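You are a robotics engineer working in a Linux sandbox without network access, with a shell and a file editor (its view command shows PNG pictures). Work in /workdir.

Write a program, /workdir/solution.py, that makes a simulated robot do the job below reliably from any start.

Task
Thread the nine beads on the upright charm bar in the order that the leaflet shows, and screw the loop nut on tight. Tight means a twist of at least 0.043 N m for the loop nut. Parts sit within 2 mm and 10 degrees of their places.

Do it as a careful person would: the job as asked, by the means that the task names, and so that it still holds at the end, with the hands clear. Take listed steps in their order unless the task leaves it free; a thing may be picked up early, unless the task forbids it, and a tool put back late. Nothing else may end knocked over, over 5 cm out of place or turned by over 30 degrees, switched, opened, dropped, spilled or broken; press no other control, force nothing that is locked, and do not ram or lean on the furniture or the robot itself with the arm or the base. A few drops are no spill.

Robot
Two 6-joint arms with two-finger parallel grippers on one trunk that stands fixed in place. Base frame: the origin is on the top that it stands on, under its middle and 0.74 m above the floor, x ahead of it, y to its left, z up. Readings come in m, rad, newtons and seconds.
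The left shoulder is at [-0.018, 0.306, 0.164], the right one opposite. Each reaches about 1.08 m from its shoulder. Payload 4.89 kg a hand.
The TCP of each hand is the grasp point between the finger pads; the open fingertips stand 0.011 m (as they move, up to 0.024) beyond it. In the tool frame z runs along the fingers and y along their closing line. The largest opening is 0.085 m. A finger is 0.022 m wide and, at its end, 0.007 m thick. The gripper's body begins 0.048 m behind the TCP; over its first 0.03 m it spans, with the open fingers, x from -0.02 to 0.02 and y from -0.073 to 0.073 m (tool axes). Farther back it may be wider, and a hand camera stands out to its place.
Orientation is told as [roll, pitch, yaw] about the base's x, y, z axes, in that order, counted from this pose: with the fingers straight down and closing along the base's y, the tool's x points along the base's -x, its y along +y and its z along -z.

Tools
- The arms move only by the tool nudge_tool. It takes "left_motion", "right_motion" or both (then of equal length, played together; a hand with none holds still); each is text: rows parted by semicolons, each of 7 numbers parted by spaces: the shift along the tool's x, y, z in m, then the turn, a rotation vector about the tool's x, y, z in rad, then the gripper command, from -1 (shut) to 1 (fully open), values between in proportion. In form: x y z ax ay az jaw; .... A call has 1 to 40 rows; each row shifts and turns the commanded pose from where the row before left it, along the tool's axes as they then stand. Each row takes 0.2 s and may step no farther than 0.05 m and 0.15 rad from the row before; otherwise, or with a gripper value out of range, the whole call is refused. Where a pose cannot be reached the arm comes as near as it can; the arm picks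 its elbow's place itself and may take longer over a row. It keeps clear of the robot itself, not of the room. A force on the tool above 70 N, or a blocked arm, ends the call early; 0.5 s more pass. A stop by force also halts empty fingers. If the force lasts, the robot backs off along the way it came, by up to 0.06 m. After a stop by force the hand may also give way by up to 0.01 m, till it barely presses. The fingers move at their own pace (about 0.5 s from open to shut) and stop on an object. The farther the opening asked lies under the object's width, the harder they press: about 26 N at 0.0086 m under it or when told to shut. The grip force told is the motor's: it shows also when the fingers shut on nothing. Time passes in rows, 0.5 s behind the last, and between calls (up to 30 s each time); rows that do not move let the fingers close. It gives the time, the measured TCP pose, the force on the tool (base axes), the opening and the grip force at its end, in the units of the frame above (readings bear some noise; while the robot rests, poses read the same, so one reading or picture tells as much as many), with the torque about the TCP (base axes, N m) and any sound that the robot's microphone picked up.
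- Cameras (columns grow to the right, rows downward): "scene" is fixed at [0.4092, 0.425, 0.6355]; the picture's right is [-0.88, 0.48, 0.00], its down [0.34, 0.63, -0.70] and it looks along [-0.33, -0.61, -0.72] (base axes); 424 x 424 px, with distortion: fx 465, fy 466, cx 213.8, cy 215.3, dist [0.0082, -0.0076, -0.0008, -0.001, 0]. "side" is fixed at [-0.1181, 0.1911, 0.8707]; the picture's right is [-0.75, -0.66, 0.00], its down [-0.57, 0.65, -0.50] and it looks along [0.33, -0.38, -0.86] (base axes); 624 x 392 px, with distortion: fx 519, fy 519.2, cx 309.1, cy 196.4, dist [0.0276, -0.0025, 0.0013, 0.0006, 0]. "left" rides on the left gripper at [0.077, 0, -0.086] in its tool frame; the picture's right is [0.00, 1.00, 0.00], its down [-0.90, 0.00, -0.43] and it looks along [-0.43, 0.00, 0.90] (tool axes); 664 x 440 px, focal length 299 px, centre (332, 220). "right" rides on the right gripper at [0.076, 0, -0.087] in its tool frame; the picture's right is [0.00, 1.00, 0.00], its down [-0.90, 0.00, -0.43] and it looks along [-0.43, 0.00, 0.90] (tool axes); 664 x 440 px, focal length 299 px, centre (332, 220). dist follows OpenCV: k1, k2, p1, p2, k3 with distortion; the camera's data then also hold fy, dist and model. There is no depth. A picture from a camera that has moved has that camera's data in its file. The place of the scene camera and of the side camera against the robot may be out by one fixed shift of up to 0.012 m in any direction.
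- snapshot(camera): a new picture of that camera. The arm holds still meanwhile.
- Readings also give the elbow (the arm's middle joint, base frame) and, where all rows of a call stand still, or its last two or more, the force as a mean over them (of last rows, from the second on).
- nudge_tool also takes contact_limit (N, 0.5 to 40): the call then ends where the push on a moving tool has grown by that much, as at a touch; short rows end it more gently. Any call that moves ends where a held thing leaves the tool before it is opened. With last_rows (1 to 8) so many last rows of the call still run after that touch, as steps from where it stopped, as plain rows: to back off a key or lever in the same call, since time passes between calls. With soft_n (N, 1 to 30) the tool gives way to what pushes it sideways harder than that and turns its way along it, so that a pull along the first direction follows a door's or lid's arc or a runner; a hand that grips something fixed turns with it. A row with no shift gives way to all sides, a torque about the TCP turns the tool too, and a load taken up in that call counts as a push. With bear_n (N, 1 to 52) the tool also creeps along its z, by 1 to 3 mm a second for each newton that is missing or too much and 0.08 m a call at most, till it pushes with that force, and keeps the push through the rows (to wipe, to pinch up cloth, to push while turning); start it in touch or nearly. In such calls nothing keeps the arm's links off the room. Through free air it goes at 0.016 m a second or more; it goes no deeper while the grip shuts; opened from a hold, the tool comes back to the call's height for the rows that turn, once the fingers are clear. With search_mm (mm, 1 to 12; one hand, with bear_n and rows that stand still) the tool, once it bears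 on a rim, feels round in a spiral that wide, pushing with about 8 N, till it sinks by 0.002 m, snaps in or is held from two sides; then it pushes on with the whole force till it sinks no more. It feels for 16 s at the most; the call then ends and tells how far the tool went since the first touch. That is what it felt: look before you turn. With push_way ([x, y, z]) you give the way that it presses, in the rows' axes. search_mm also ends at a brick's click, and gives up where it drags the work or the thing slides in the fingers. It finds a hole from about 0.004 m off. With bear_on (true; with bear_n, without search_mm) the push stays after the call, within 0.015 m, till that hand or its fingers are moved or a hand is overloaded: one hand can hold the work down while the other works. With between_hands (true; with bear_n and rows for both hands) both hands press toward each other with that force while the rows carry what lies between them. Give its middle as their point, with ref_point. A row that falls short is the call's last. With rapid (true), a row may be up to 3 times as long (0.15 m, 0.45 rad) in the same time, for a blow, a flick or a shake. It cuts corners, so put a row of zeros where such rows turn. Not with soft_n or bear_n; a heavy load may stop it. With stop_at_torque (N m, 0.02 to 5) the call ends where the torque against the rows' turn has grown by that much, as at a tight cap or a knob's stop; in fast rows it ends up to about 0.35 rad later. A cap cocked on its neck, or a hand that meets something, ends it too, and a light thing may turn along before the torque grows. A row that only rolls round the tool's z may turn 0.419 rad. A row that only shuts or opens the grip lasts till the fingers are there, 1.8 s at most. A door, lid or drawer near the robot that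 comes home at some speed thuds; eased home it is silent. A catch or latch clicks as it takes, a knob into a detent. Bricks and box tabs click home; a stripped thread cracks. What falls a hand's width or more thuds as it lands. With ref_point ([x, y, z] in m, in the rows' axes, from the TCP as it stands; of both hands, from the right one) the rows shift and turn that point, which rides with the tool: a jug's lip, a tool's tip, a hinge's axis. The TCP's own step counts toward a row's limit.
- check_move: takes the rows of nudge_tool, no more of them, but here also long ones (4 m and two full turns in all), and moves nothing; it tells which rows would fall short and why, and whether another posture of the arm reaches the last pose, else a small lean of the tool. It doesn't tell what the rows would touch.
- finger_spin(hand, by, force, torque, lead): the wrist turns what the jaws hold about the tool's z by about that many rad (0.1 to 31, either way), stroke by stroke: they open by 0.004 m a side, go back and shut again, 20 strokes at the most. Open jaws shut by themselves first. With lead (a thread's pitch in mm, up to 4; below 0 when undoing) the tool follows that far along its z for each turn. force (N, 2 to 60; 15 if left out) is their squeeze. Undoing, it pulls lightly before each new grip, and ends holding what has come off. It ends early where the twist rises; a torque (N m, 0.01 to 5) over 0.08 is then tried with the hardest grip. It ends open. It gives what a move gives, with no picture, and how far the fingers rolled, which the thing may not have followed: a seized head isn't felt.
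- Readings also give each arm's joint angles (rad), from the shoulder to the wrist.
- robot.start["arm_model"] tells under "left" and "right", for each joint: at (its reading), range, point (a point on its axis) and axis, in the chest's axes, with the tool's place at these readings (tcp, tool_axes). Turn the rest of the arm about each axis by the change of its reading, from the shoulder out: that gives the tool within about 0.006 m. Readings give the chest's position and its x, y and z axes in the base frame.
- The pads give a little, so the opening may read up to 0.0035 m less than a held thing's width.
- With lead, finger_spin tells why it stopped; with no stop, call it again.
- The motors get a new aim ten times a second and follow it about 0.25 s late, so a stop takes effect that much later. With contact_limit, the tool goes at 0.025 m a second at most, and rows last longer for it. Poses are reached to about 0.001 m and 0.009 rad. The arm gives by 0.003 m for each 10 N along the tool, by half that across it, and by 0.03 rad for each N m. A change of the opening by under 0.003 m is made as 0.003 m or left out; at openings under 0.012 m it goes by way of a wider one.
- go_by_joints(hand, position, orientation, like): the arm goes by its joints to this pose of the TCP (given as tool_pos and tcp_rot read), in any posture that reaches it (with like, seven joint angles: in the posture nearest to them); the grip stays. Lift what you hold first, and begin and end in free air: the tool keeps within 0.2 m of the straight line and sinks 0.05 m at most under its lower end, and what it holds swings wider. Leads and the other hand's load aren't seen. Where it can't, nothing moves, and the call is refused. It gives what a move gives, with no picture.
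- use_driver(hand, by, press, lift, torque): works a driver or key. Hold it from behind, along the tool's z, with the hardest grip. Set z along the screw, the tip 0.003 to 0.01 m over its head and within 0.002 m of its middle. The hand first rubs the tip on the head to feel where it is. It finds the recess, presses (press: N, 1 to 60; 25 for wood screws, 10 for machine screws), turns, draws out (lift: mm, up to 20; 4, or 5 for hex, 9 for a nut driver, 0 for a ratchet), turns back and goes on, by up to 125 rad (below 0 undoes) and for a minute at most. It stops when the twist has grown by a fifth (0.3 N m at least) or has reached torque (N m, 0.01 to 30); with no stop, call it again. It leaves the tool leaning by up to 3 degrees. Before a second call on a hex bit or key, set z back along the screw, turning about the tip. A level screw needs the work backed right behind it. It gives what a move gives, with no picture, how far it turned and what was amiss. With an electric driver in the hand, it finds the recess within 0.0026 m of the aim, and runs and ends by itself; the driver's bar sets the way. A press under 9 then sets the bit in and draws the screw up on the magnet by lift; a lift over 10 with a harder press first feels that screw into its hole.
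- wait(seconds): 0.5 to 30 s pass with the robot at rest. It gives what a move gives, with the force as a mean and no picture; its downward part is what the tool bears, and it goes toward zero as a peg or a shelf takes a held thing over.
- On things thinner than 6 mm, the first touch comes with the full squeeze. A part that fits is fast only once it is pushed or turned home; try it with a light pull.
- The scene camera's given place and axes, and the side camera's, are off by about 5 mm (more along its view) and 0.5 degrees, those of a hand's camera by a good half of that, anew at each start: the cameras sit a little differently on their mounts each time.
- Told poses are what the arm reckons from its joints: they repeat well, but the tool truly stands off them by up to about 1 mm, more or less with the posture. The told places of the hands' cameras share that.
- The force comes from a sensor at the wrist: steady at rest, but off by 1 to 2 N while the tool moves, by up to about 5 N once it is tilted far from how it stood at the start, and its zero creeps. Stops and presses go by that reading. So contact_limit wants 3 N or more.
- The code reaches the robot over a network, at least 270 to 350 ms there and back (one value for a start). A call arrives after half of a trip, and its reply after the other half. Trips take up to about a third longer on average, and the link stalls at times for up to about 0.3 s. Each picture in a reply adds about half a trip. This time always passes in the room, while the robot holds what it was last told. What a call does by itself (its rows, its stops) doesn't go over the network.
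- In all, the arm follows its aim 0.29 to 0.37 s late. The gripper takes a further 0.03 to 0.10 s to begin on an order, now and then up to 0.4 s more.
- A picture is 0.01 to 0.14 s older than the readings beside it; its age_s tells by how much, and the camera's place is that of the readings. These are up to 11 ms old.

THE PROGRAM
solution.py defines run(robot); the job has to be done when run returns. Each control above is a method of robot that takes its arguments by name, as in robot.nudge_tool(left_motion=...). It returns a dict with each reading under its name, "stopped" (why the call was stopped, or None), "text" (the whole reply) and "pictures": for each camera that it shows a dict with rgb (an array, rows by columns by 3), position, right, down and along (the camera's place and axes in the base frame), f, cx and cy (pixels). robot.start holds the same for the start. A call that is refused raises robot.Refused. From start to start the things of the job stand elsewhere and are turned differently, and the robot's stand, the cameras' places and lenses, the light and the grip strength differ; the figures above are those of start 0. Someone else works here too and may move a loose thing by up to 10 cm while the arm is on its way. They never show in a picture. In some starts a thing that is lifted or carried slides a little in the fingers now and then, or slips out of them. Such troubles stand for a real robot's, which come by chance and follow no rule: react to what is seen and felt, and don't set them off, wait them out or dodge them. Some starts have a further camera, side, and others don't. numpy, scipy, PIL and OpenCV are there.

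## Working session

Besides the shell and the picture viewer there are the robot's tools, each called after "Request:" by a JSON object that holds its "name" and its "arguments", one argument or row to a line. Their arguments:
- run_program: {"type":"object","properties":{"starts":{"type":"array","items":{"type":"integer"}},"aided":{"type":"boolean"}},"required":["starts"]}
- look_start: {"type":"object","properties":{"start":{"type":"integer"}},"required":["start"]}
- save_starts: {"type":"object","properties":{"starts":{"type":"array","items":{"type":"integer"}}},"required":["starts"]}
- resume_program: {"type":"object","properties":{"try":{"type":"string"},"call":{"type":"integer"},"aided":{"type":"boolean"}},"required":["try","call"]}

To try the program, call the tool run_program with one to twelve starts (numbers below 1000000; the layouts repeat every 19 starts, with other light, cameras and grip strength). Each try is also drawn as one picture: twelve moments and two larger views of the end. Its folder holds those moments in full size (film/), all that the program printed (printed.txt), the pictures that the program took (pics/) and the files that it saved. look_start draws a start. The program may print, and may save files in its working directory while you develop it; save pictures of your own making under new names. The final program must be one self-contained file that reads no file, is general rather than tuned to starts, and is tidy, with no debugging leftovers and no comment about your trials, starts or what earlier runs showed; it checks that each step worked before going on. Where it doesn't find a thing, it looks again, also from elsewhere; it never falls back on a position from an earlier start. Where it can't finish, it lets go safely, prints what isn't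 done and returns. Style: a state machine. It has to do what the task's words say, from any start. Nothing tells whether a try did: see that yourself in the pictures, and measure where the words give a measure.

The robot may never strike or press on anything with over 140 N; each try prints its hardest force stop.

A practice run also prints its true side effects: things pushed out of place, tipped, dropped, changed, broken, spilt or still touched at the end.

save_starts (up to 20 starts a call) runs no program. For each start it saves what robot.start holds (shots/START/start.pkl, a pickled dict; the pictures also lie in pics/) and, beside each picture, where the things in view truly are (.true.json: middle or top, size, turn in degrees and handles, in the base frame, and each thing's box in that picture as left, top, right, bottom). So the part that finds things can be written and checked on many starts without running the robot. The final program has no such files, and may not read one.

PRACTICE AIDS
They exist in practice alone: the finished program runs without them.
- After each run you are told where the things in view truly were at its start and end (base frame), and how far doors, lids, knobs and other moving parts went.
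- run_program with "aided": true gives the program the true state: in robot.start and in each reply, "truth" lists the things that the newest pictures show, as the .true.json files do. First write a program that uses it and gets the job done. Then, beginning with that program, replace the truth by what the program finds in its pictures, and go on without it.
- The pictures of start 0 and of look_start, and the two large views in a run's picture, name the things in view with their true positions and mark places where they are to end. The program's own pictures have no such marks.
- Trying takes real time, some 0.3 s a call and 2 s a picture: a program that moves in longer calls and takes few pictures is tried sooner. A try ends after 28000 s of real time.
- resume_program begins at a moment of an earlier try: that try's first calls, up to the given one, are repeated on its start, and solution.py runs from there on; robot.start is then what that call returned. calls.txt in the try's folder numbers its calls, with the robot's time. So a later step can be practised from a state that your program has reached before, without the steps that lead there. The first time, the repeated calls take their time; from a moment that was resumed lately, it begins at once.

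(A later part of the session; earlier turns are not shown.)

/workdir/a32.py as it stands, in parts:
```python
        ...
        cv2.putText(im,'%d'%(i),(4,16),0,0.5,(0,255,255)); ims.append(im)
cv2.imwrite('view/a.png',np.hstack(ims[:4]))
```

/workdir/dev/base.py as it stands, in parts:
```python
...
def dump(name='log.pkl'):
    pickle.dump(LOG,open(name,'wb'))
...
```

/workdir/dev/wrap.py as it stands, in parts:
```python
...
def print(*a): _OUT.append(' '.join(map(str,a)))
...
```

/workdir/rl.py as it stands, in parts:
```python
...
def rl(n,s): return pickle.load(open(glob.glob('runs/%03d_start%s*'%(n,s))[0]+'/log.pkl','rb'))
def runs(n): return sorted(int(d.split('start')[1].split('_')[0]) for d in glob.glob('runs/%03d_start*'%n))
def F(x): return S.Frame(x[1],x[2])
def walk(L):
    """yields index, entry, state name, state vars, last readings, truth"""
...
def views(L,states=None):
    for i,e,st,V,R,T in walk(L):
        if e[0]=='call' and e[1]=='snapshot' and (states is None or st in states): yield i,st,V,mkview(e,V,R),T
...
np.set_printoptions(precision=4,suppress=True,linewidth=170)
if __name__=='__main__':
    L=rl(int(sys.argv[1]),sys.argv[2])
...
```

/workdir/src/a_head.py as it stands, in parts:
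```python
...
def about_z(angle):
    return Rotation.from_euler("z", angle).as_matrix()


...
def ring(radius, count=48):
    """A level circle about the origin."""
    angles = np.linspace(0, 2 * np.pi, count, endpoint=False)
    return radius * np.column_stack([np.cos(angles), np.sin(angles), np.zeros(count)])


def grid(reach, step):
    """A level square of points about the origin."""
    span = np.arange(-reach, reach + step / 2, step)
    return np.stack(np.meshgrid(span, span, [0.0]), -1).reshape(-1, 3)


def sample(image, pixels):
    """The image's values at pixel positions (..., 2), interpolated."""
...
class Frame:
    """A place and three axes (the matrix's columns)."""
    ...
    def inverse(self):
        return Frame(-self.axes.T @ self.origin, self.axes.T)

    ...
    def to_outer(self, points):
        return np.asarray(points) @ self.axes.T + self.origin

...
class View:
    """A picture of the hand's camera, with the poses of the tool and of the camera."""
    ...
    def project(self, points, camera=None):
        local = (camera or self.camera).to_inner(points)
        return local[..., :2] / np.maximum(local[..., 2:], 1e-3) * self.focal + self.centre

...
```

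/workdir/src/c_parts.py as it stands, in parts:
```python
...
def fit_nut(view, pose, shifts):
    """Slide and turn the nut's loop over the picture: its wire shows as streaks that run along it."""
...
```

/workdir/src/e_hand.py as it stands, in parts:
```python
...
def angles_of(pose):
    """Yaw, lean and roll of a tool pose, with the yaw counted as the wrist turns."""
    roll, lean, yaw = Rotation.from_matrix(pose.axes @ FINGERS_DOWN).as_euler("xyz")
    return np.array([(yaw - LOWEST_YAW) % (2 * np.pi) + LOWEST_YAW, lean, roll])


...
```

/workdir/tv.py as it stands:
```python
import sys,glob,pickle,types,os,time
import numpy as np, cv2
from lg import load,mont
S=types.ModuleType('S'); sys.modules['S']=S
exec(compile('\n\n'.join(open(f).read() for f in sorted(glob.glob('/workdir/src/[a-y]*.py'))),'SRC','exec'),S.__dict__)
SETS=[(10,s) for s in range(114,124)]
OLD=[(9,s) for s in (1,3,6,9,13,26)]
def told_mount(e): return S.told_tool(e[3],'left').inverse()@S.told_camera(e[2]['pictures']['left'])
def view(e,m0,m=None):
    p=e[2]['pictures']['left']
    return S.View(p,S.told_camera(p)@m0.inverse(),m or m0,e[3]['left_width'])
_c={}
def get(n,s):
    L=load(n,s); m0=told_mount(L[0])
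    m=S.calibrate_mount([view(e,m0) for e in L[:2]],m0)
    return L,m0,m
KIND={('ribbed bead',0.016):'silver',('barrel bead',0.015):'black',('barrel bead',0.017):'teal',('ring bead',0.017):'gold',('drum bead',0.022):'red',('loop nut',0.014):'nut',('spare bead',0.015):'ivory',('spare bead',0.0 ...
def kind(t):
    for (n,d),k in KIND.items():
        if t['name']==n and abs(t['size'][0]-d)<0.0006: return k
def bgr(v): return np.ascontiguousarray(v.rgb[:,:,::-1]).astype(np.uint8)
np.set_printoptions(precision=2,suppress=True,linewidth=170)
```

Request:
{"name": "run_program", "arguments": {
  "starts": [500,501,502,503,504,505,506,507,508,509]
}}

```text
start 500: the program ran to its end; ended at 584 s after 253 calls; force stops 0; side effects: none; picture: runs/021_start500/film.png
truly, at the start (base frame, m): ribbed bead middle [0.166, 0.114, 0.008], turned -78.0 degrees; barrel bead middle [0.203, -0.219, 0.011], turned -108.0 degrees; ring bead middle [0.224, 0.077, 0.008], turned -78.0 degrees; barrel bead middle [0.265, -0.188, 0.01], turned -108.0 degrees; drum bead middle [0.117, 0.104, 0.012], turned -78.0 degrees; barrel bead middle [0.126, 0.057, 0.01], turned -78.0 degrees; ring bead middle [0.25, -0.234, 0.008], turned -108.0 degrees; barrel bead middle [0.313, -0.203, 0.011], turned -108.0 degrees; ribbed bead middle [0.298, -0.249, 0.008], turned -108.0 degrees; loop nut middle [0.217, -0.173, 0.017], turned -83.0 degrees; charm leaflet middle [0.537, -0.017, 0.133], turned -83.0 degrees; collar leaflet middle [0.509, 0.445, 0.133], turned -90.0 degrees; square stone middle [0.325, 0.235, 0.01], turned -117.0 degrees; spare stone middle [0.328, 0.286, 0.01], turned -70.0 degrees; drop stone middle [0.276, 0.236, 0.01], turned -66.0 degrees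; stone tray middle [0.275, 0.26, 0.005], turned -90.0 degrees
truly, at the end (base frame, m): ribbed bead middle [0.26, -0.042, 0.075], turned -92.0 degrees; barrel bead middle [0.26, -0.044, 0.154], turned -106.0 degrees; ring bead middle [0.26, -0.043, 0.143], turned -76.0 degrees; barrel bead middle [0.26, -0.042, 0.106], turned -104.0 degrees; drum bead middle [0.26, -0.042, 0.119], turned -53.0 degrees; barrel bead middle [0.26, -0.043, 0.133], turned -76.0 degrees; ring bead middle [0.26, -0.042, 0.096], turned -122.0 degrees; barrel bead middle [0.26, -0.041, 0.085], turned -126.0 degrees; ribbed bead middle [0.26, -0.044, 0.164], turned -105.0 degrees; loop nut middle [0.26, -0.044, 0.183], turned -91.0 degrees; charm bar middle [0.26, -0.042, 0.094], turned -88.0 degrees; spare bead middle [0.175, 0.067, 0.01], turned -78.0 degrees; spare bead middle [0.215, 0.124, 0.011], turned -78.0 degrees; bead tray middle [0.171, 0.091, 0.005], turned -78.0 degrees; bead tray middle [0.258, -0.211, 0.005], turned -108.0 degrees; charm leaflet middle [0.537, -0.017, 0.133], turned -83.0 degrees
The leaflet shows: silver, black, gold, teal, red, teal, gold, black, silver
Setback: that is ivory, not silver.
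Setback: that is nut, not silver.
The silver bead is on the bar.
The black bead is on the bar.
The gold bead is on the bar.
The teal bead is on the bar.
The red bead is on the bar.
The teal bead is on the bar.
The gold bead is on the bar.
The black bead is on the bar.
The silver bead is on the bar.
The nut is tight.
Done.

start 501: the program ran to its end; ended at 623 s after 282 calls; force stops 0; side effects: none; picture: runs/021_start501/film.png
truly, at the start (base frame, m): ribbed bead middle [0.305, 0.118, 0.008], turned -79.0 degrees; barrel bead middle [0.248, -0.207, 0.011], turned -79.0 degrees; ring bead middle [0.363, 0.08, 0.008], turned -79.0 degrees; barrel bead middle [0.288, -0.15, 0.01], turned -79.0 degrees; drum bead middle [0.255, 0.109, 0.012], turned -79.0 degrees; barrel bead middle [0.264, 0.062, 0.01], turned -79.0 degrees; ring bead middle [0.298, -0.197, 0.008], turned -79.0 degrees; barrel bead middle [0.337, -0.141, 0.011], turned -79.0 degrees; ribbed bead middle [0.347, -0.188, 0.008], turned -79.0 degrees; loop nut middle [0.239, -0.16, 0.017], turned -54.0 degrees; spare bead middle [0.354, 0.128, 0.011], turned -79.0 degrees; collar leaflet middle [0.509, 0.445, 0.133], turned -90.0 degrees; square stone middle [0.325, 0.235, 0.01], turned -117.0 degrees; charm leaflet middle [0.545, -0.111, 0.133], turned -93.0 degrees; spare bead middle [0.313, 0.071, 0.01], turned -79.0 degrees; bead tray middle [0.309, 0.095, 0.005], turned -79.0 degrees
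truly, at the end (base frame, m): ribbed bead middle [0.26, -0.041, 0.075], turned -103.0 degrees; barrel bead middle [0.26, -0.043, 0.154], turned -76.0 degrees; ring bead middle [0.26, -0.043, 0.143], turned -77.0 degrees; barrel bead middle [0.26, -0.042, 0.106], turned -75.0 degrees; drum bead middle [0.26, -0.042, 0.119], turned -110.0 degrees; barrel bead middle [0.26, -0.043, 0.133], turned -123.0 degrees; ring bead middle [0.26, -0.042, 0.096], turned -102.0 degrees; barrel bead middle [0.26, -0.041, 0.085], turned -55.0 degrees; ribbed bead middle [0.26, -0.044, 0.164], turned -75.0 degrees; loop nut middle [0.26, -0.045, 0.183], turned -80.0 degrees; charm bar middle [0.26, -0.042, 0.094], turned -88.0 degrees; spare bead middle [0.313, 0.071, 0.01], turned -79.0 degrees; bead tray middle [0.293, -0.174, 0.005], turned -79.0 degrees; bead tray middle [0.309, 0.095, 0.005], turned -79.0 degrees; spare bead middle [0.354, 0.128, 0.011], turned -79.0 degrees; charm leaflet middle [0.545, -0.111, 0.133], turned -93.0 degrees
The leaflet shows: silver, black, gold, teal, red, teal, gold, black, silver
Setback: that is nut, not silver.
Setback: that is ivory, not silver.
The silver bead is on the bar.
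The black bead is on the bar.
The gold bead is on the bar.
Setback: the teal part has slid in the fingers.
The teal bead is on the bar.
The red bead is on the bar.
The teal bead is on the bar.
The gold bead is on the bar.
The black bead is on the bar.
The silver bead is on the bar.
The nut is tight.
Done.

start 502: the program ran to its end; ended at 634 s after 267 calls; force stops 0; side effects: none; picture: runs/021_start502/film.png
truly, at the start (base frame, m): ribbed bead middle [0.279, 0.067, 0.008], turned -71.0 degrees; barrel bead middle [0.168, -0.262, 0.011], turned -81.0 degrees; ring bead middle [0.342, 0.038, 0.008], turned -71.0 degrees; barrel bead middle [0.209, -0.206, 0.01], turned -81.0 degrees; drum bead middle [0.231, 0.051, 0.012], turned -71.0 degrees; barrel bead middle [0.247, 0.005, 0.01], turned -71.0 degrees; ring bead middle [0.217, -0.254, 0.008], turned -81.0 degrees; barrel bead middle [0.259, -0.198, 0.011], turned -81.0 degrees; ribbed bead middle [0.266, -0.246, 0.008], turned -81.0 degrees; loop nut middle [0.16, -0.214, 0.017], turned -56.0 degrees; charm leaflet middle [0.566, -0.065, 0.133], turned -84.0 degrees; square stone middle [0.375, 0.185, 0.01], turned -117.0 degrees; spare bead middle [0.326, 0.083, 0.011], turned -71.0 degrees; spare stone middle [0.378, 0.236, 0.01], turned -70.0 degrees; collar leaflet middle [0.559, 0.395, 0.133], turned -90.0 degrees; drop stone middle [0.326, 0.186, 0.01], turned -66.0 degrees
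truly, at the end (base frame, m): ribbed bead middle [0.31, -0.091, 0.075], turned -101.0 degrees; barrel bead middle [0.31, -0.093, 0.154], turned -127.0 degrees; ring bead middle [0.31, -0.093, 0.143], turned -71.0 degrees; barrel bead middle [0.31, -0.092, 0.106], turned -79.0 degrees; drum bead middle [0.31, -0.092, 0.119], turned -20.0 degrees; barrel bead middle [0.31, -0.093, 0.133], turned -71.0 degrees; ring bead middle [0.31, -0.092, 0.096], turned -143.0 degrees; barrel bead middle [0.309, -0.092, 0.085], turned -88.0 degrees; ribbed bead middle [0.31, -0.093, 0.164], turned -54.0 degrees; loop nut middle [0.31, -0.094, 0.183], turned -91.0 degrees; charm bar middle [0.31, -0.092, 0.094], turned -89.0 degrees; spare bead middle [0.295, 0.021, 0.01], turned -71.0 degrees; bead tray middle [0.287, 0.044, 0.005], turned -71.0 degrees; charm leaflet middle [0.566, -0.065, 0.133], turned -84.0 degrees; spare bead middle [0.326, 0.083, 0.011], turned -71.0 degrees; bead tray middle [0.213, -0.23, 0.005], turned -81.0 degrees
The leaflet shows: silver, black, gold, teal, red, teal, gold, black, silver
The silver bead is on the bar.
The black bead is on the bar.
The gold bead is on the bar.
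The teal bead is on the bar.
The red bead is on the bar.
The teal bead is on the bar.
The gold bead is on the bar.
Setback: the black part isn't between the fingers.
The black bead is on the bar.
Setback: that is ivory, not silver.
Setback: that is nut, not silver.
The silver bead is on the bar.
The nut is tight.
Done.

start 503: the program ran to its end; ended at 580 s after 250 calls; force stops 0; side effects: none; picture: runs/021_start503/film.png
truly, at the start (base frame, m): ribbed bead middle [0.27, 0.12, 0.008], turned -79.0 degrees; barrel bead middle [0.236, -0.22, 0.011], turned -99.0 degrees; ring bead middle [0.329, 0.082, 0.008], turned -79.0 degrees; barrel bead middle [0.293, -0.18, 0.01], turned -99.0 degrees; drum bead middle [0.221, 0.11, 0.012], turned -79.0 degrees; barrel bead middle [0.231, 0.063, 0.01], turned -79.0 degrees; ring bead middle [0.286, -0.227, 0.008], turned -99.0 degrees; barrel bead middle [0.342, -0.188, 0.011], turned -99.0 degrees; ribbed bead middle [0.335, -0.235, 0.008], turned -99.0 degrees; loop nut middle [0.244, -0.172, 0.017], turned -74.0 degrees; collar leaflet middle [0.509, 0.445, 0.133], turned -90.0 degrees; charm leaflet middle [0.553, -0.064, 0.133], turned -84.0 degrees; square stone middle [0.325, 0.235, 0.01], turned -117.0 degrees; spare stone middle [0.328, 0.286, 0.01], turned -70.0 degrees; spare bead middle [0.319, 0.129, 0.011], turned -79.0 degrees; drop stone middle [0.276, 0.236, 0.01], turned -66.0 degrees
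truly, at the end (base frame, m): ribbed bead middle [0.259, -0.041, 0.075], turned -96.0 degrees; barrel bead middle [0.26, -0.043, 0.154], turned -114.0 degrees; ring bead middle [0.26, -0.043, 0.143], turned -78.0 degrees; barrel bead middle [0.26, -0.042, 0.106], turned -113.0 degrees; drum bead middle [0.26, -0.043, 0.119], turned -34.0 degrees; barrel bead middle [0.26, -0.043, 0.133], turned -65.0 degrees; ring bead middle [0.26, -0.042, 0.096], turned -80.0 degrees; barrel bead middle [0.26, -0.042, 0.085], turned -121.0 degrees; ribbed bead middle [0.26, -0.044, 0.164], turned -97.0 degrees; loop nut middle [0.26, -0.043, 0.183], turned -95.0 degrees; charm bar middle [0.26, -0.042, 0.094], turned -90.0 degrees; spare bead middle [0.28, 0.072, 0.01], turned -79.0 degrees; bead tray middle [0.275, 0.096, 0.005], turned -79.0 degrees; bead tray middle [0.289, -0.204, 0.005], turned -99.0 degrees; spare bead middle [0.319, 0.129, 0.011], turned -79.0 degrees; charm leaflet middle [0.553, -0.064, 0.133], turned -84.0 degrees
The leaflet shows: silver, black, gold, teal, red, teal, gold, black, silver
Setback: that is ivory, not silver.
Setback: that is nut, not silver.
The silver bead is on the bar.
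The black bead is on the bar.
The gold bead is on the bar.
The teal bead is on the bar.
The red bead is on the bar.
The teal bead is on the bar.
The gold bead is on the bar.
The black bead is on the bar.
The silver bead is on the bar.
The nut is tight.
Done.

start 504: the program ran to its end; ended at 600 s after 266 calls; force stops 0; side effects: none; picture: runs/021_start504/film.png
truly, at the start (base frame, m): ribbed bead middle [0.332, 0.075, 0.008], turned -82.0 degrees; barrel bead middle [0.224, -0.296, 0.011], turned -87.0 degrees; ring bead middle [0.388, 0.035, 0.008], turned -82.0 degrees; barrel bead middle [0.271, -0.245, 0.01], turned -87.0 degrees; drum bead middle [0.282, 0.068, 0.012], turned -82.0 degrees; barrel bead middle [0.289, 0.021, 0.01], turned -82.0 degrees; ring bead middle [0.274, -0.293, 0.008], turned -87.0 degrees; barrel bead middle [0.321, -0.242, 0.011], turned -87.0 degrees; ribbed bead middle [0.324, -0.29, 0.008], turned -87.0 degrees; loop nut middle [0.221, -0.248, 0.017], turned -62.0 degrees; charm leaflet middle [0.567, -0.135, 0.133], turned -85.0 degrees; spare bead middle [0.381, 0.083, 0.011], turned -82.0 degrees; square stone middle [0.375, 0.185, 0.01], turned -117.0 degrees; collar leaflet middle [0.559, 0.395, 0.133], turned -90.0 degrees; spare stone middle [0.378, 0.236, 0.01], turned -70.0 degrees; spare bead middle [0.338, 0.028, 0.01], turned -82.0 degrees
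truly, at the end (base frame, m): ribbed bead middle [0.31, -0.091, 0.075], turned -81.0 degrees; barrel bead middle [0.31, -0.093, 0.154], turned -160.0 degrees; ring bead middle [0.31, -0.093, 0.143], turned -80.0 degrees; barrel bead middle [0.31, -0.092, 0.106], turned -79.0 degrees; drum bead middle [0.31, -0.092, 0.119], turned -77.0 degrees; barrel bead middle [0.31, -0.093, 0.133], turned -80.0 degrees; ring bead middle [0.31, -0.091, 0.096], turned -81.0 degrees; barrel bead middle [0.309, -0.091, 0.085], turned -107.0 degrees; ribbed bead middle [0.31, -0.093, 0.164], turned -83.0 degrees; loop nut middle [0.31, -0.094, 0.183], turned -87.0 degrees; charm bar middle [0.31, -0.092, 0.094], turned -89.0 degrees; spare bead middle [0.338, 0.028, 0.01], turned -82.0 degrees; bead tray middle [0.335, 0.052, 0.005], turned -82.0 degrees; charm leaflet middle [0.567, -0.135, 0.133], turned -85.0 degrees; spare bead middle [0.381, 0.083, 0.011], turned -82.0 degrees; bead tray middle [0.272, -0.269, 0.005], turned -87.0 degrees
The leaflet shows: silver, black, gold, teal, red, teal, gold, black, silver
Setback: that is nut, not silver.
The silver bead is on the bar.
Setback: the fingers came down on something.
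Setback: the black part isn't where it was seen.
The black bead is on the bar.
The gold bead is on the bar.
The teal bead is on the bar.
The red bead is on the bar.
The teal bead is on the bar.
The gold bead is on the bar.
The black bead is on the bar.
The silver bead is on the bar.
The nut is tight.
Done.

start 505: the program ran to its end; ended at 599 s after 261 calls; force stops 0; side effects: none; picture: runs/021_start505/film.png
truly, at the start (base frame, m): ribbed bead middle [0.287, 0.053, 0.008], turned -100.0 degrees; barrel bead middle [0.175, -0.258, 0.011], turned -112.0 degrees; ring bead middle [0.328, -0.003, 0.008], turned -100.0 degrees; barrel bead middle [0.24, -0.232, 0.01], turned -112.0 degrees; drum bead middle [0.238, 0.062, 0.012], turned -100.0 degrees; barrel bead middle [0.229, 0.015, 0.01], turned -100.0 degrees; ring bead middle [0.222, -0.276, 0.008], turned -112.0 degrees; barrel bead middle [0.286, -0.251, 0.011], turned -112.0 degrees; ribbed bead middle [0.268, -0.295, 0.008], turned -112.0 degrees; loop nut middle [0.193, -0.213, 0.017], turned -87.0 degrees; charm leaflet middle [0.533, -0.141, 0.133], turned -82.0 degrees; spare bead middle [0.336, 0.045, 0.011], turned -100.0 degrees; spare bead middle [0.278, 0.006, 0.01], turned -100.0 degrees; square stone middle [0.325, 0.185, 0.01], turned -117.0 degrees; charm bar middle [0.26, -0.092, 0.094], turned -90.0 degrees; bead tray middle [0.283, 0.03, 0.005], turned -100.0 degrees
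truly, at the end (base frame, m): ribbed bead middle [0.26, -0.092, 0.075], turned -118.0 degrees; barrel bead middle [0.26, -0.094, 0.154], turned -111.0 degrees; ring bead middle [0.26, -0.092, 0.096], turned -101.0 degrees; barrel bead middle [0.26, -0.093, 0.106], turned -115.0 degrees; drum bead middle [0.26, -0.093, 0.119], turned -84.0 degrees; barrel bead middle [0.26, -0.094, 0.133], turned -84.0 degrees; ring bead middle [0.26, -0.094, 0.143], turned -157.0 degrees; barrel bead middle [0.26, -0.092, 0.085], turned -122.0 degrees; ribbed bead middle [0.26, -0.094, 0.164], turned -67.0 degrees; loop nut middle [0.26, -0.094, 0.183], turned -100.0 degrees; charm bar middle [0.26, -0.092, 0.094], turned -89.0 degrees; spare bead middle [0.278, 0.006, 0.01], turned -100.0 degrees; bead tray middle [0.283, 0.03, 0.005], turned -100.0 degrees; spare bead middle [0.336, 0.045, 0.011], turned -100.0 degrees; bead tray middle [0.231, -0.254, 0.005], turned -112.0 degrees; charm leaflet middle [0.533, -0.141, 0.133], turned -82.0 degrees
The leaflet shows: silver, black, gold, teal, red, teal, gold, black, silver
The silver bead is on the bar.
The black bead is on the bar.
The gold bead is on the bar.
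The teal bead is on the bar.
The red bead is on the bar.
The teal bead is on the bar.
The gold bead is on the bar.
The black bead is on the bar.
Setback: that is ivory, not silver.
Setback: that is nut, not silver.
The silver bead is on the bar.
The nut is tight.
Done.

start 506: the program ran to its end; ended at 580 s after 255 calls; force stops 0; side effects: none; picture: runs/021_start506/film.png
truly, at the start (base frame, m): ribbed bead middle [0.193, 0.111, 0.008], turned -86.0 degrees; barrel bead middle [0.189, -0.203, 0.011], turned -103.0 degrees; ring bead middle [0.247, 0.067, 0.008], turned -86.0 degrees; barrel bead middle [0.248, -0.168, 0.01], turned -103.0 degrees; drum bead middle [0.143, 0.107, 0.012], turned -86.0 degrees; barrel bead middle [0.147, 0.059, 0.01], turned -86.0 degrees; ring bead middle [0.238, -0.214, 0.008], turned -103.0 degrees; barrel bead middle [0.297, -0.178, 0.011], turned -103.0 degrees; ribbed bead middle [0.286, -0.225, 0.008], turned -103.0 degrees; loop nut middle [0.199, -0.157, 0.017], turned -78.0 degrees; charm leaflet middle [0.522, -0.063, 0.133], turned -79.0 degrees; collar leaflet middle [0.509, 0.445, 0.133], turned -90.0 degrees; square stone middle [0.325, 0.235, 0.01], turned -117.0 degrees; spare stone middle [0.328, 0.286, 0.01], turned -70.0 degrees; drop stone middle [0.276, 0.236, 0.01], turned -66.0 degrees
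truly, at the end (base frame, m): ribbed bead middle [0.259, -0.042, 0.075], turned -80.0 degrees; barrel bead middle [0.26, -0.045, 0.154], turned -101.0 degrees; ring bead middle [0.26, -0.045, 0.143], turned -81.0 degrees; barrel bead middle [0.26, -0.043, 0.106], turned -58.0 degrees; drum bead middle [0.26, -0.044, 0.119], turned -56.0 degrees; barrel bead middle [0.26, -0.044, 0.133], turned -70.0 degrees; ring bead middle [0.26, -0.042, 0.096], turned -46.0 degrees; barrel bead middle [0.26, -0.042, 0.085], turned -29.0 degrees; ribbed bead middle [0.26, -0.045, 0.164], turned -70.0 degrees; loop nut middle [0.26, -0.046, 0.183], turned -94.0 degrees; charm bar middle [0.26, -0.042, 0.094], turned -89.0 degrees; spare bead middle [0.197, 0.063, 0.01], turned -86.0 degrees; spare bead middle [0.243, 0.115, 0.011], turned -86.0 degrees; bead tray middle [0.195, 0.087, 0.005], turned -86.0 degrees; bead tray middle [0.243, -0.191, 0.005], turned -103.0 degrees; charm leaflet middle [0.522, -0.063, 0.133], turned -79.0 degrees
The leaflet shows: silver, black, gold, teal, red, teal, gold, black, silver
Setback: that is ivory, not silver.
The silver bead is on the bar.
The black bead is on the bar.
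Setback: the gold part isn't where it was seen.
The gold bead is on the bar.
The teal bead is on the bar.
The red bead is on the bar.
The teal bead is on the bar.
The gold bead is on the bar.
The black bead is on the bar.
Setback: that is nut, not silver.
The silver bead is on the bar.
The nut is tight.
Done.

start 507: the program ran to its end; ended at 583 s after 261 calls; force stops 0; side effects: none; picture: runs/021_start507/film.png
truly, at the start (base frame, m): ribbed bead middle [0.198, 0.027, 0.008], turned -95.0 degrees; barrel bead middle [0.218, -0.329, 0.011], turned -101.0 degrees; ring bead middle [0.244, -0.026, 0.008], turned -95.0 degrees; barrel bead middle [0.276, -0.292, 0.01], turned -101.0 degrees; drum bead middle [0.148, 0.031, 0.012], turned -95.0 degrees; barrel bead middle [0.144, -0.017, 0.01], turned -95.0 degrees; ring bead middle [0.267, -0.339, 0.008], turned -101.0 degrees; barrel bead middle [0.325, -0.301, 0.011], turned -101.0 degrees; ribbed bead middle [0.316, -0.348, 0.008], turned -101.0 degrees; loop nut middle [0.227, -0.282, 0.017], turned -76.0 degrees; charm leaflet middle [0.562, -0.246, 0.133], turned -101.0 degrees; charm bar middle [0.31, -0.142, 0.094], turned -90.0 degrees; square stone middle [0.375, 0.135, 0.01], turned -117.0 degrees; spare stone middle [0.378, 0.186, 0.01], turned -70.0 degrees; drop stone middle [0.326, 0.136, 0.01], turned -66.0 degrees; collar leaflet middle [0.559, 0.345, 0.133], turned -90.0 degrees
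truly, at the end (base frame, m): ribbed bead middle [0.31, -0.142, 0.075], turned -98.0 degrees; barrel bead middle [0.31, -0.143, 0.154], turned -175.0 degrees; ring bead middle [0.31, -0.142, 0.096], turned -76.0 degrees; barrel bead middle [0.31, -0.142, 0.106], turned -101.0 degrees; drum bead middle [0.31, -0.143, 0.119], turned -78.0 degrees; barrel bead middle [0.31, -0.143, 0.133], turned -94.0 degrees; ring bead middle [0.31, -0.143, 0.143], turned -99.0 degrees; barrel bead middle [0.31, -0.142, 0.085], turned -30.0 degrees; ribbed bead middle [0.31, -0.144, 0.164], turned -102.0 degrees; loop nut middle [0.31, -0.144, 0.183], turned -93.0 degrees; charm bar middle [0.31, -0.142, 0.094], turned -88.0 degrees; spare bead middle [0.194, -0.021, 0.01], turned -95.0 degrees; spare bead middle [0.248, 0.022, 0.011], turned -95.0 degrees; charm leaflet middle [0.562, -0.246, 0.133], turned -101.0 degrees; bead tray middle [0.271, -0.315, 0.005], turned -101.0 degrees; bead tray middle [0.196, 0.003, 0.005], turned -95.0 degrees
The leaflet shows: silver, black, gold, teal, red, teal, gold, black, silver
Setback: that is ivory, not silver.
The silver bead is on the bar.
The black bead is on the bar.
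The gold bead is on the bar.
The teal bead is on the bar.
The red bead is on the bar.
The teal bead is on the bar.
The gold bead is on the bar.
The black bead is on the bar.
Setback: that is nut, not silver.
The silver bead is on the bar.
The nut is tight.
Done.

start 508: the program ran to its end; ended at 577 s after 249 calls; force stops 0; side effects: none; picture: runs/021_start508/film.png
truly, at the start (base frame, m): ribbed bead middle [0.307, 0.11, 0.008], turned -78.0 degrees; barrel bead middle [0.146, -0.191, 0.011], turned -95.0 degrees; ring bead middle [0.366, 0.073, 0.008], turned -78.0 degrees; barrel bead middle [0.2, -0.148, 0.01], turned -95.0 degrees; drum bead middle [0.258, 0.099, 0.012], turned -78.0 degrees; barrel bead middle [0.268, 0.052, 0.01], turned -78.0 degrees; ring bead middle [0.196, -0.196, 0.008], turned -95.0 degrees; barrel bead middle [0.25, -0.153, 0.011], turned -95.0 degrees; ribbed bead middle [0.246, -0.2, 0.008], turned -95.0 degrees; loop nut middle [0.151, -0.143, 0.017], turned -70.0 degrees; charm leaflet middle [0.582, -0.121, 0.133], turned -99.0 degrees; collar leaflet middle [0.559, 0.445, 0.133], turned -90.0 degrees; square stone middle [0.375, 0.235, 0.01], turned -117.0 degrees; spare stone middle [0.378, 0.286, 0.01], turned -70.0 degrees; spare bead middle [0.356, 0.12, 0.011], turned -78.0 degrees; drop stone middle [0.326, 0.236, 0.01], turned -66.0 degrees
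truly, at the end (base frame, m): ribbed bead middle [0.31, -0.042, 0.075], turned -105.0 degrees; barrel bead middle [0.31, -0.043, 0.154], turned -170.0 degrees; ring bead middle [0.31, -0.043, 0.143], turned -78.0 degrees; barrel bead middle [0.31, -0.043, 0.133], turned -96.0 degrees; drum bead middle [0.31, -0.043, 0.119], turned -84.0 degrees; barrel bead middle [0.31, -0.043, 0.106], turned -75.0 degrees; ring bead middle [0.31, -0.042, 0.096], turned -98.0 degrees; barrel bead middle [0.31, -0.042, 0.085], turned -123.0 degrees; ribbed bead middle [0.31, -0.044, 0.164], turned -65.0 degrees; loop nut middle [0.31, -0.043, 0.183], turned -99.0 degrees; charm bar middle [0.31, -0.042, 0.094], turned -89.0 degrees; spare bead middle [0.317, 0.063, 0.01], turned -78.0 degrees; bead tray middle [0.312, 0.086, 0.005], turned -78.0 degrees; spare bead middle [0.356, 0.12, 0.011], turned -78.0 degrees; bead tray middle [0.198, -0.172, 0.005], turned -95.0 degrees; charm leaflet middle [0.582, -0.121, 0.133], turned -99.0 degrees
The leaflet shows: silver, black, gold, teal, red, teal, gold, black, silver
Setback: that is ivory, not silver.
The silver bead is on the bar.
The black bead is on the bar.
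The gold bead is on the bar.
The teal bead is on the bar.
The red bead is on the bar.
The teal bead is on the bar.
The gold bead is on the bar.
The black bead is on the bar.
The silver bead is on the bar.
The nut is tight.
Done.

start 509: the program ran to its end; ended at 582 s after 259 calls; force stops 0; side effects: none; picture: runs/021_start509/film.png
truly, at the start (base frame, m): ribbed bead middle [0.26, 0.12, 0.008], turned -96.0 degrees; barrel bead middle [0.168, -0.2, 0.011], turned -91.0 degrees; ring bead middle [0.305, 0.067, 0.008], turned -96.0 degrees; barrel bead middle [0.219, -0.153, 0.01], turned -91.0 degrees; drum bead middle [0.21, 0.125, 0.012], turned -96.0 degrees; barrel bead middle [0.205, 0.078, 0.01], turned -96.0 degrees; ring bead middle [0.218, -0.201, 0.008], turned -91.0 degrees; barrel bead middle [0.269, -0.154, 0.011], turned -91.0 degrees; ribbed bead middle [0.268, -0.202, 0.008], turned -91.0 degrees; loop nut middle [0.169, -0.152, 0.017], turned -66.0 degrees; charm leaflet middle [0.547, -0.099, 0.133], turned -88.0 degrees; collar leaflet middle [0.509, 0.445, 0.133], turned -90.0 degrees; square stone middle [0.325, 0.235, 0.01], turned -117.0 degrees; spare bead middle [0.31, 0.115, 0.011], turned -96.0 degrees; spare stone middle [0.328, 0.286, 0.01], turned -70.0 degrees; drop stone middle [0.276, 0.236, 0.01], turned -66.0 degrees
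truly, at the end (base frame, m): ribbed bead middle [0.26, -0.041, 0.075], turned -103.0 degrees; barrel bead middle [0.26, -0.043, 0.154], turned -147.0 degrees; ring bead middle [0.26, -0.043, 0.143], turned -95.0 degrees; barrel bead middle [0.26, -0.042, 0.106], turned -87.0 degrees; drum bead middle [0.26, -0.042, 0.119], turned -168.0 degrees; barrel bead middle [0.26, -0.042, 0.133], turned -72.0 degrees; ring bead middle [0.26, -0.041, 0.096], turned -87.0 degrees; barrel bead middle [0.26, -0.041, 0.085], turned -117.0 degrees; ribbed bead middle [0.26, -0.043, 0.164], turned -56.0 degrees; loop nut middle [0.26, -0.044, 0.183], turned -92.0 degrees; charm bar middle [0.26, -0.042, 0.094], turned -88.0 degrees; spare bead middle [0.255, 0.072, 0.01], turned -96.0 degrees; bead tray middle [0.257, 0.096, 0.005], turned -96.0 degrees; bead tray middle [0.218, -0.177, 0.005], turned -91.0 degrees; spare bead middle [0.31, 0.115, 0.011], turned -96.0 degrees; charm leaflet middle [0.547, -0.099, 0.133], turned -88.0 degrees
The leaflet shows: silver, black, gold, teal, red, teal, gold, black, silver
Setback: that is ivory, not silver.
The silver bead is on the bar.
The black bead is on the bar.
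The gold bead is on the bar.
The teal bead is on the bar.
The red bead is on the bar.
Setback: the teal part isn't between the fingers.
The teal bead is on the bar.
The gold bead is on the bar.
The black bead is on the bar.
The silver bead is on the bar.
The nut is tight.
Done.
```

View /workdir/runs/021_start506/film.png

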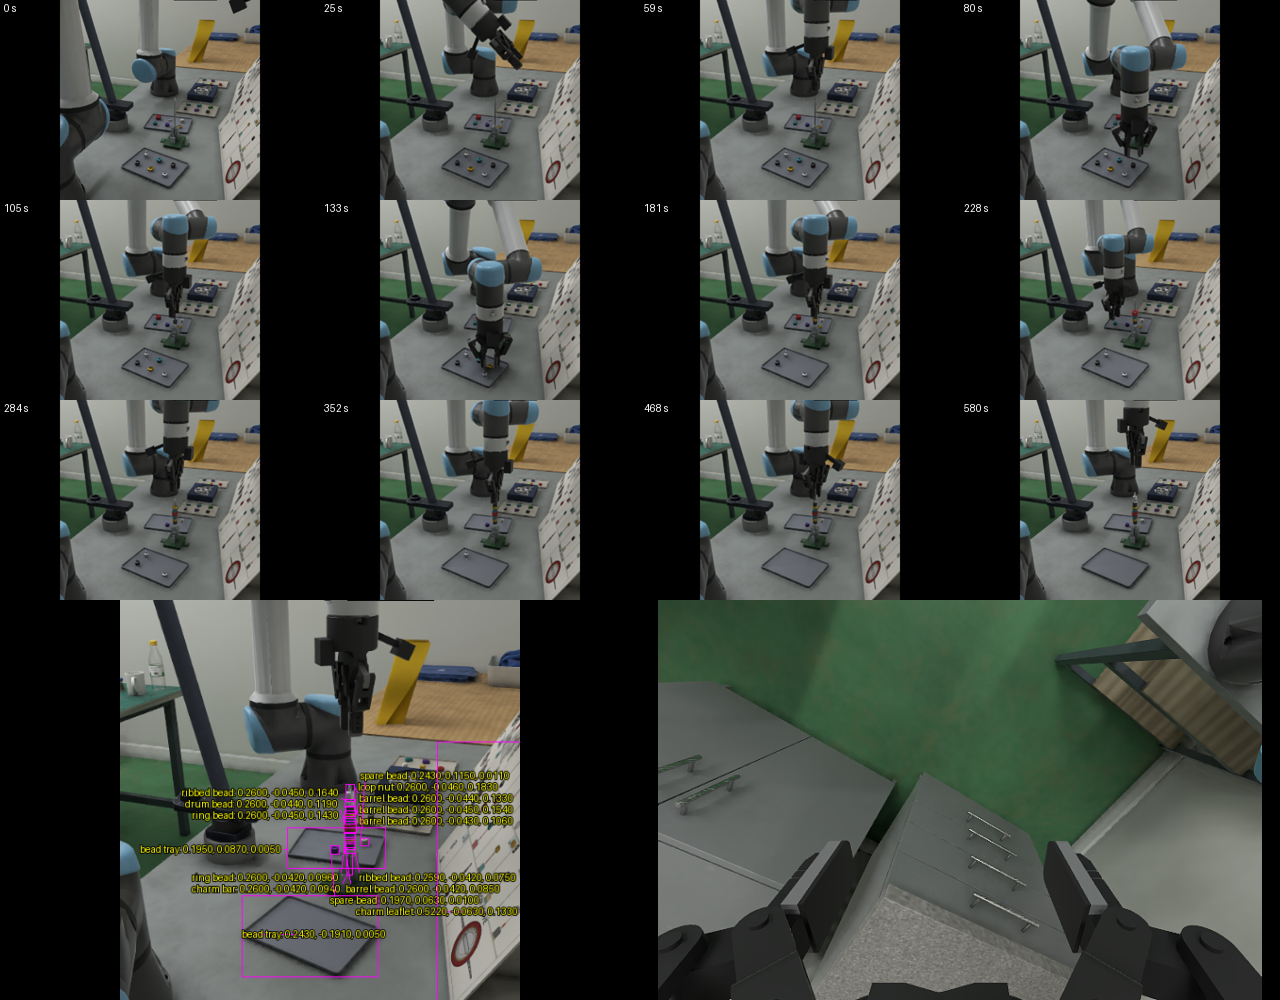

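```bash
cd /workdir; ls runs/021_start506 runs/021_start506/film; ls runs/021_start506/pics | tail -5; python3 - <<'P'
from rl import *
L=rl(19,410)
for i,e,st,V,R,T in walk(L): pass
for t in T:
    if t['name'] in('loop nut','charm bar','drum bead'): print(t)
P
```

```text
runs/021_start506:
calls.txt
film
film.png
pics
printed.txt
solution.py

runs/021_start506/film:
00_0s.png
01_25s.png
02_59s.png
03_80s.png
04_105s.png
05_133s.png
06_181s.png
07_228s.png
08_284s.png
09_352s.png
10_468s.png
11_580s.png
268_left.png
271_left.json
271_left.png
273_left.json
273_left.png
{'name': 'drum bead', 'centre': [0.26, -0.093, 0.119], 'size': [0.022, 0.022, 0.016], 'yaw': -98.0, 'tilt': 1, 'foot_top_z': [0.111, 0.128]}
{'name': 'loop nut', 'centre': [0.26, -0.093, 0.183], 'size': [0.014, 0.014, 0.026], 'yaw': -92.0, 'tilt': 1, 'foot_top_z': [0.17, 0.196]}
{'name': 'charm bar', 'centre': [0.26, -0.092, 0.094], 'size': [0.045, 0.012, 0.163], 'yaw': -90.0, 'tilt': 1, 'foot_top_z': [0.012, 0.176]}
```

```bash
cd /workdir; cat > a34.py <<'P'
from rl import *
rows=[]
for n in (11,12,13,14,15,17,19,20):
  for s in runs(n):
    try: L=rl(n,s)
    except Exception as ex: continue
    for i,st,V,v,T in views(L,('aim','start_nut','grasp')):
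        t=[t for t in T or [] if kind(t)=='nut']
        if t and V['to_do'][0]=='nut' and np.linalg.norm(np.array(t[0]['centre'])-v.tool.origin)<0.03:
            rows.append((n,s,i,(v.rgb.astype(np.uint8),v.focal,v.centre,(v.tool.origin,v.tool.axes),(v.camera.origin,v.camera.axes),v.opening),st,np.array(t[0]['centre']),t[0]['yaw'],V['held']))
pickle.dump(rows,open('nuts2.pkl','wb')); print(len(rows))
P
python3 a34.py; cat > a35.py <<'P'
from rl import *
def load():
    out=[]
    for n,s,i,(rgb,f,c,t,cam,op),p,cc,y,h in pickle.load(open('nuts2.pkl','rb')):
        tool=S.Frame(*t); v=S.View({'rgb':rgb,'f':f,'cx':c[0]+.5,'cy':c[1]+.5},tool,tool.inverse()@S.Frame(*cam),op)
        out.append((n,s,i,v,p,cc,y,h))
    return out
yw=lambda A:np.degrees(np.arctan2(A[1,0],A[0,0])); w=lambda a:(a+90)%180-90
if __name__=='__main__':
    D=[d for d in load() if d[4]=='aim']; ims=[]
    for n,s,i,v,st,c,y,h in D[-15:]:
        pose=v.tool@F(h); f=S.fit_nut(v,pose,S.grid(0.002,0.0004))
        u=v.project(pose.origin+0.004*S.UP).round().astype(int); im=cv2.resize(bgr(v)[u[1]-32:u[1]+32,u[0]-32:u[0]+32],None,fx=4,fy=4,interpolation=cv2.INTER_CUBIC)
        tp=S.Frame(f.pose.origin,S.about_z(np.radians(y)))
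        for q in v.project(tp.to_outer(S.ring(S.LOOP_RADIUS,24)[:,[0,2,1]]+S.UP*S.LOOP_HEIGHT)): cv2.circle(im,tuple(((q-u+32.5)*4).astype(int)),1,(0,0,255),-1)
        cv2.putText(im,'%d y%d e%d'%(s,w(y-np.degrees(S.angles_of(v.tool)[0])),w(yw(f.pose.axes)-y)),(4,16),0,0.5,(0,255,255)); ims.append(im)
    cv2.imwrite('view/a.png',np.vstack([np.hstack(ims[k:k+5]) for k in range(0,15,5)]))
P
python3 a35.py
```

```text
139
```

View /workdir/view/a.png

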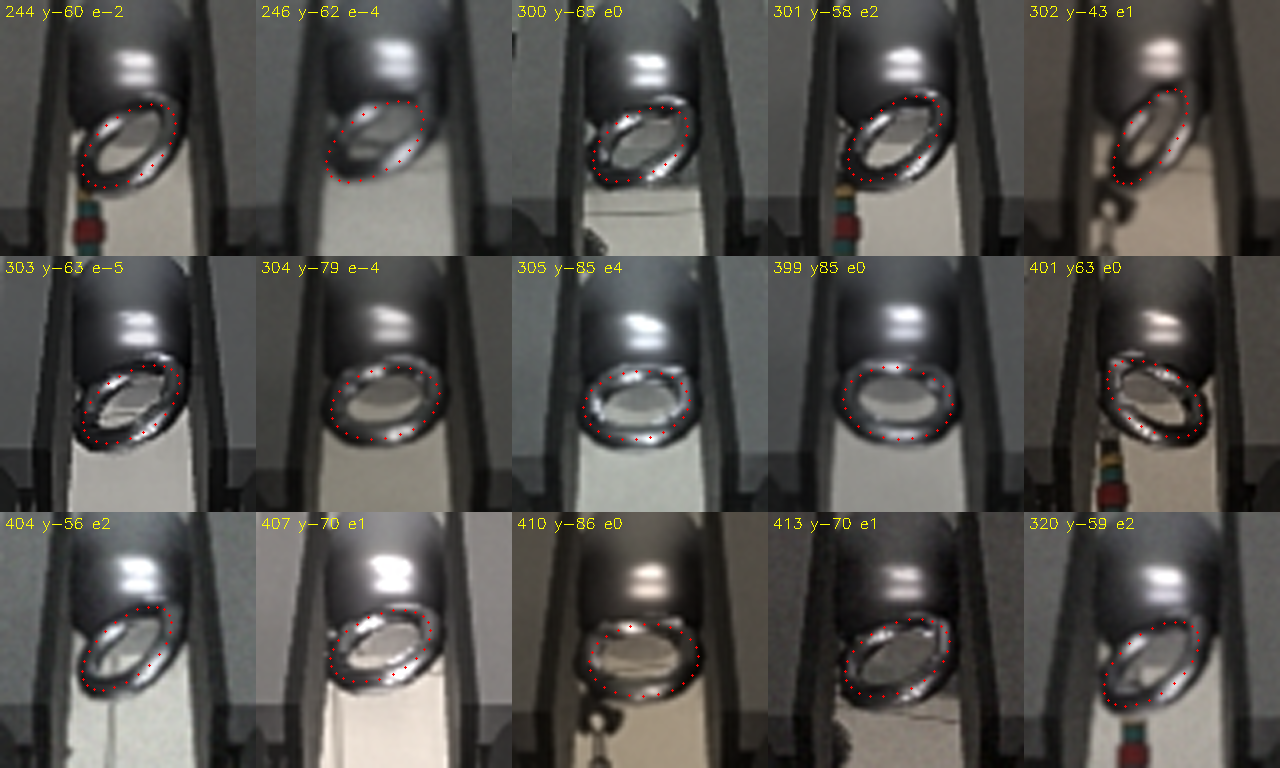

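```bash
cd /workdir; cat > a36.py <<'P'
from a35 import *
from scipy import ndimage
D=load()
def scores(view,pose,shifts,turns,R=S.LOOP_RADIUS,W=S.LOOP_WIRE,n=32,m=5,sig=0.7):
    shade=np.log(view.grey+12)
    slope=np.dstack([ndimage.gaussian_filter(shade,sig,o) for o in((0,1),(1,0))])
    moves=(view.project(pose.origin+shifts)-view.project(pose.origin))[:,None,None]
    scale=view.focal/np.linalg.norm(pose.origin-view.camera.origin); out=[]
    for turn in np.radians(turns):
        t=S.Frame(pose.origin,S.about_z(turn))
        wire=view.project(t.to_outer(S.ring(R,n)[:,[0,2,1]]+S.UP*S.LOOP_HEIGHT))
        along=np.roll(wire,-1,0)-np.roll(wire,1,0); l=np.linalg.norm(along,axis=1)+1e-9; along/=l[:,None]; across=along[:,::-1]*[1,-1]
        sl=S.sample(slope,wire+across*(np.linspace(-1,1,m)*W*scale)[:,None,None]+moves)
        st=np.sqrt(abs((sl*across).sum(-1))+0.005)-np.sqrt(abs((sl*along).sum(-1))+0.005)
        out.append((st.mean(1)@l/(4*np.pi*R*scale)).max())
    return np.array(out)/0.05
import collections
for name,kw in dict(base={},dense=dict(n=64,m=9),R58=dict(n=64,m=9,R=0.0058),R51=dict(n=64,m=9,R=0.0051),W22=dict(n=64,m=9,W=0.0022),W15=dict(n=64,m=9,W=0.0015),sig1=dict(n=64,m=9,sig=1.0)).items():
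    res=collections.defaultdict(list)
    for n,s,i,v,st,c,y,h in D:
        pose=v.tool@F(h) if st!='grasp' else S.Frame(c,np.eye(3))
        turns=y+np.arange(-30,30.1,2); sc=scores(v,pose,S.grid(0.003,0.0004),turns,**kw)
        wt=np.maximum(sc-0.85*sc.max(),0)
        res[st].append((turns[sc.argmax()]-y,wt@turns/wt.sum()-y))
    print(name,*['%s %d mean %s sd %s max %s |'%(k,len(r),np.mean(r,0).round(1),np.std(r,0).round(1),np.abs(r).max(0).round(0)) for k,r in res.items()])
P
python3 a36.py
```

```text
base grasp 37 mean [-3.2 -4. ] sd [5.3 4.2] max [14. 11.] | aim 34 mean [-1.3 -1.3] sd [3.3 2.2] max [10.  7.] | start_nut 68 mean [-0.3 -1.2] sd [4.1 2.9] max [10.  8.] |
dense grasp 37 mean [-2.7 -3.2] sd [4.3 3.3] max [12.  9.] | aim 34 mean [-0.8 -1.2] sd [2.8 2.3] max [10.  6.] | start_nut 68 mean [-1.5 -1.4] sd [3.4 2.6] max [12.  7.] |
R58 grasp 37 mean [-3.4 -3.6] sd [4.  3.1] max [10.  8.] | aim 34 mean [-1.3 -1.3] sd [3.5 2.7] max [8. 6.] | start_nut 68 mean [-0.6 -1. ] sd [4.4 2.7] max [8. 7.] |
R51 grasp 37 mean [-2.3 -3.1] sd [4.3 3.1] max [10.  9.] | aim 34 mean [-1.3 -1.6] sd [2.8 2. ] max [10.  6.] | start_nut 68 mean [-0.9 -1.7] sd [2.9 2.7] max [6. 8.] |
W22 grasp 37 mean [-3.4 -4.4] sd [3.8 3.6] max [10. 10.] | aim 34 mean [-0.9 -2. ] sd [3.7 2.4] max [12.  8.] | start_nut 68 mean [-1.5 -2. ] sd [3.9 3.3] max [12. 11.] |
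W15 grasp 37 mean [-2.2 -2.9] sd [4.6 3. ] max [12.  8.] | aim 34 mean [-1.1 -1. ] sd [3.4 2.6] max [8. 7.] | start_nut 68 mean [-1.1 -1.1] sd [3.9 2.4] max [14.  6.] |
sig1 grasp 37 mean [-3. -4.] sd [5.  3.6] max [14.  9.] | aim 34 mean [-1.6 -1.6] sd [3.2 2.5] max [10.  7.] | start_nut 68 mean [-2.2 -2. ] sd [3.9 3.2] max [12.  9.] |
```

```bash
cd /workdir; cat > a37.py <<'P'
from a35 import *
out=[]
for n in (15,19,20):
  for s in runs(n):
    L=rl(n,s); eng=None
    for i,e,st,V,R,T in walk(L):
        t=[t for t in T or [] if kind(t)=='nut']; b=[t for t in T or [] if t['name']=='charm bar']
        if e[0]=='fn' and e[1]=='stack_follows' and eng is None: eng=(t[0]['yaw'],b[0]['yaw'] if b else None,round(w(yw(F(V['vice']).axes)),1))
    if eng: print(n,s,eng)
P
python3 a37.py; grep -h -o "loop nut[^;]*" runs/015_start30*/printed.txt | head -2; sed -n 1,12p runs/021_start506/printed.txt | cut -c1-100
```

```text
15 300 (-90.0, -90.0, np.float64(2.0))
15 301 (-91.0, -90.0, np.float64(0.0))
15 302 (-91.0, -90.0, np.float64(0.0))
15 303 (-94.0, -90.0, np.float64(-1.0))
15 304 (-96.0, -90.0, np.float64(0.0))
15 305 (-93.0, -90.0, np.float64(0.0))
19 399 (-99.0, -91.0, np.float64(0.0))
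19 401 (-99.0, -90.0, np.float64(0.0))
19 404 (-90.0, -90.0, np.float64(0.0))
19 407 (-92.0, -90.0, np.float64(0.0))
19 410 (-92.0, -90.0, np.float64(0.0))
19 413 (-94.0, -90.0, np.float64(0.0))
20 320 (-90.0, -90.0, np.float64(0.0))
The leaflet shows: silver, black, gold, teal, red, teal, gold, black, silver
Setback: that is ivory, not silver.
The silver bead is on the bar.
The black bead is on the bar.
Setback: the gold part isn't where it was seen.
The gold bead is on the bar.
The teal bead is on the bar.
The red bead is on the bar.
The teal bead is on the bar.
The gold bead is on the bar.
The black bead is on the bar.
Setback: that is nut, not silver.
```

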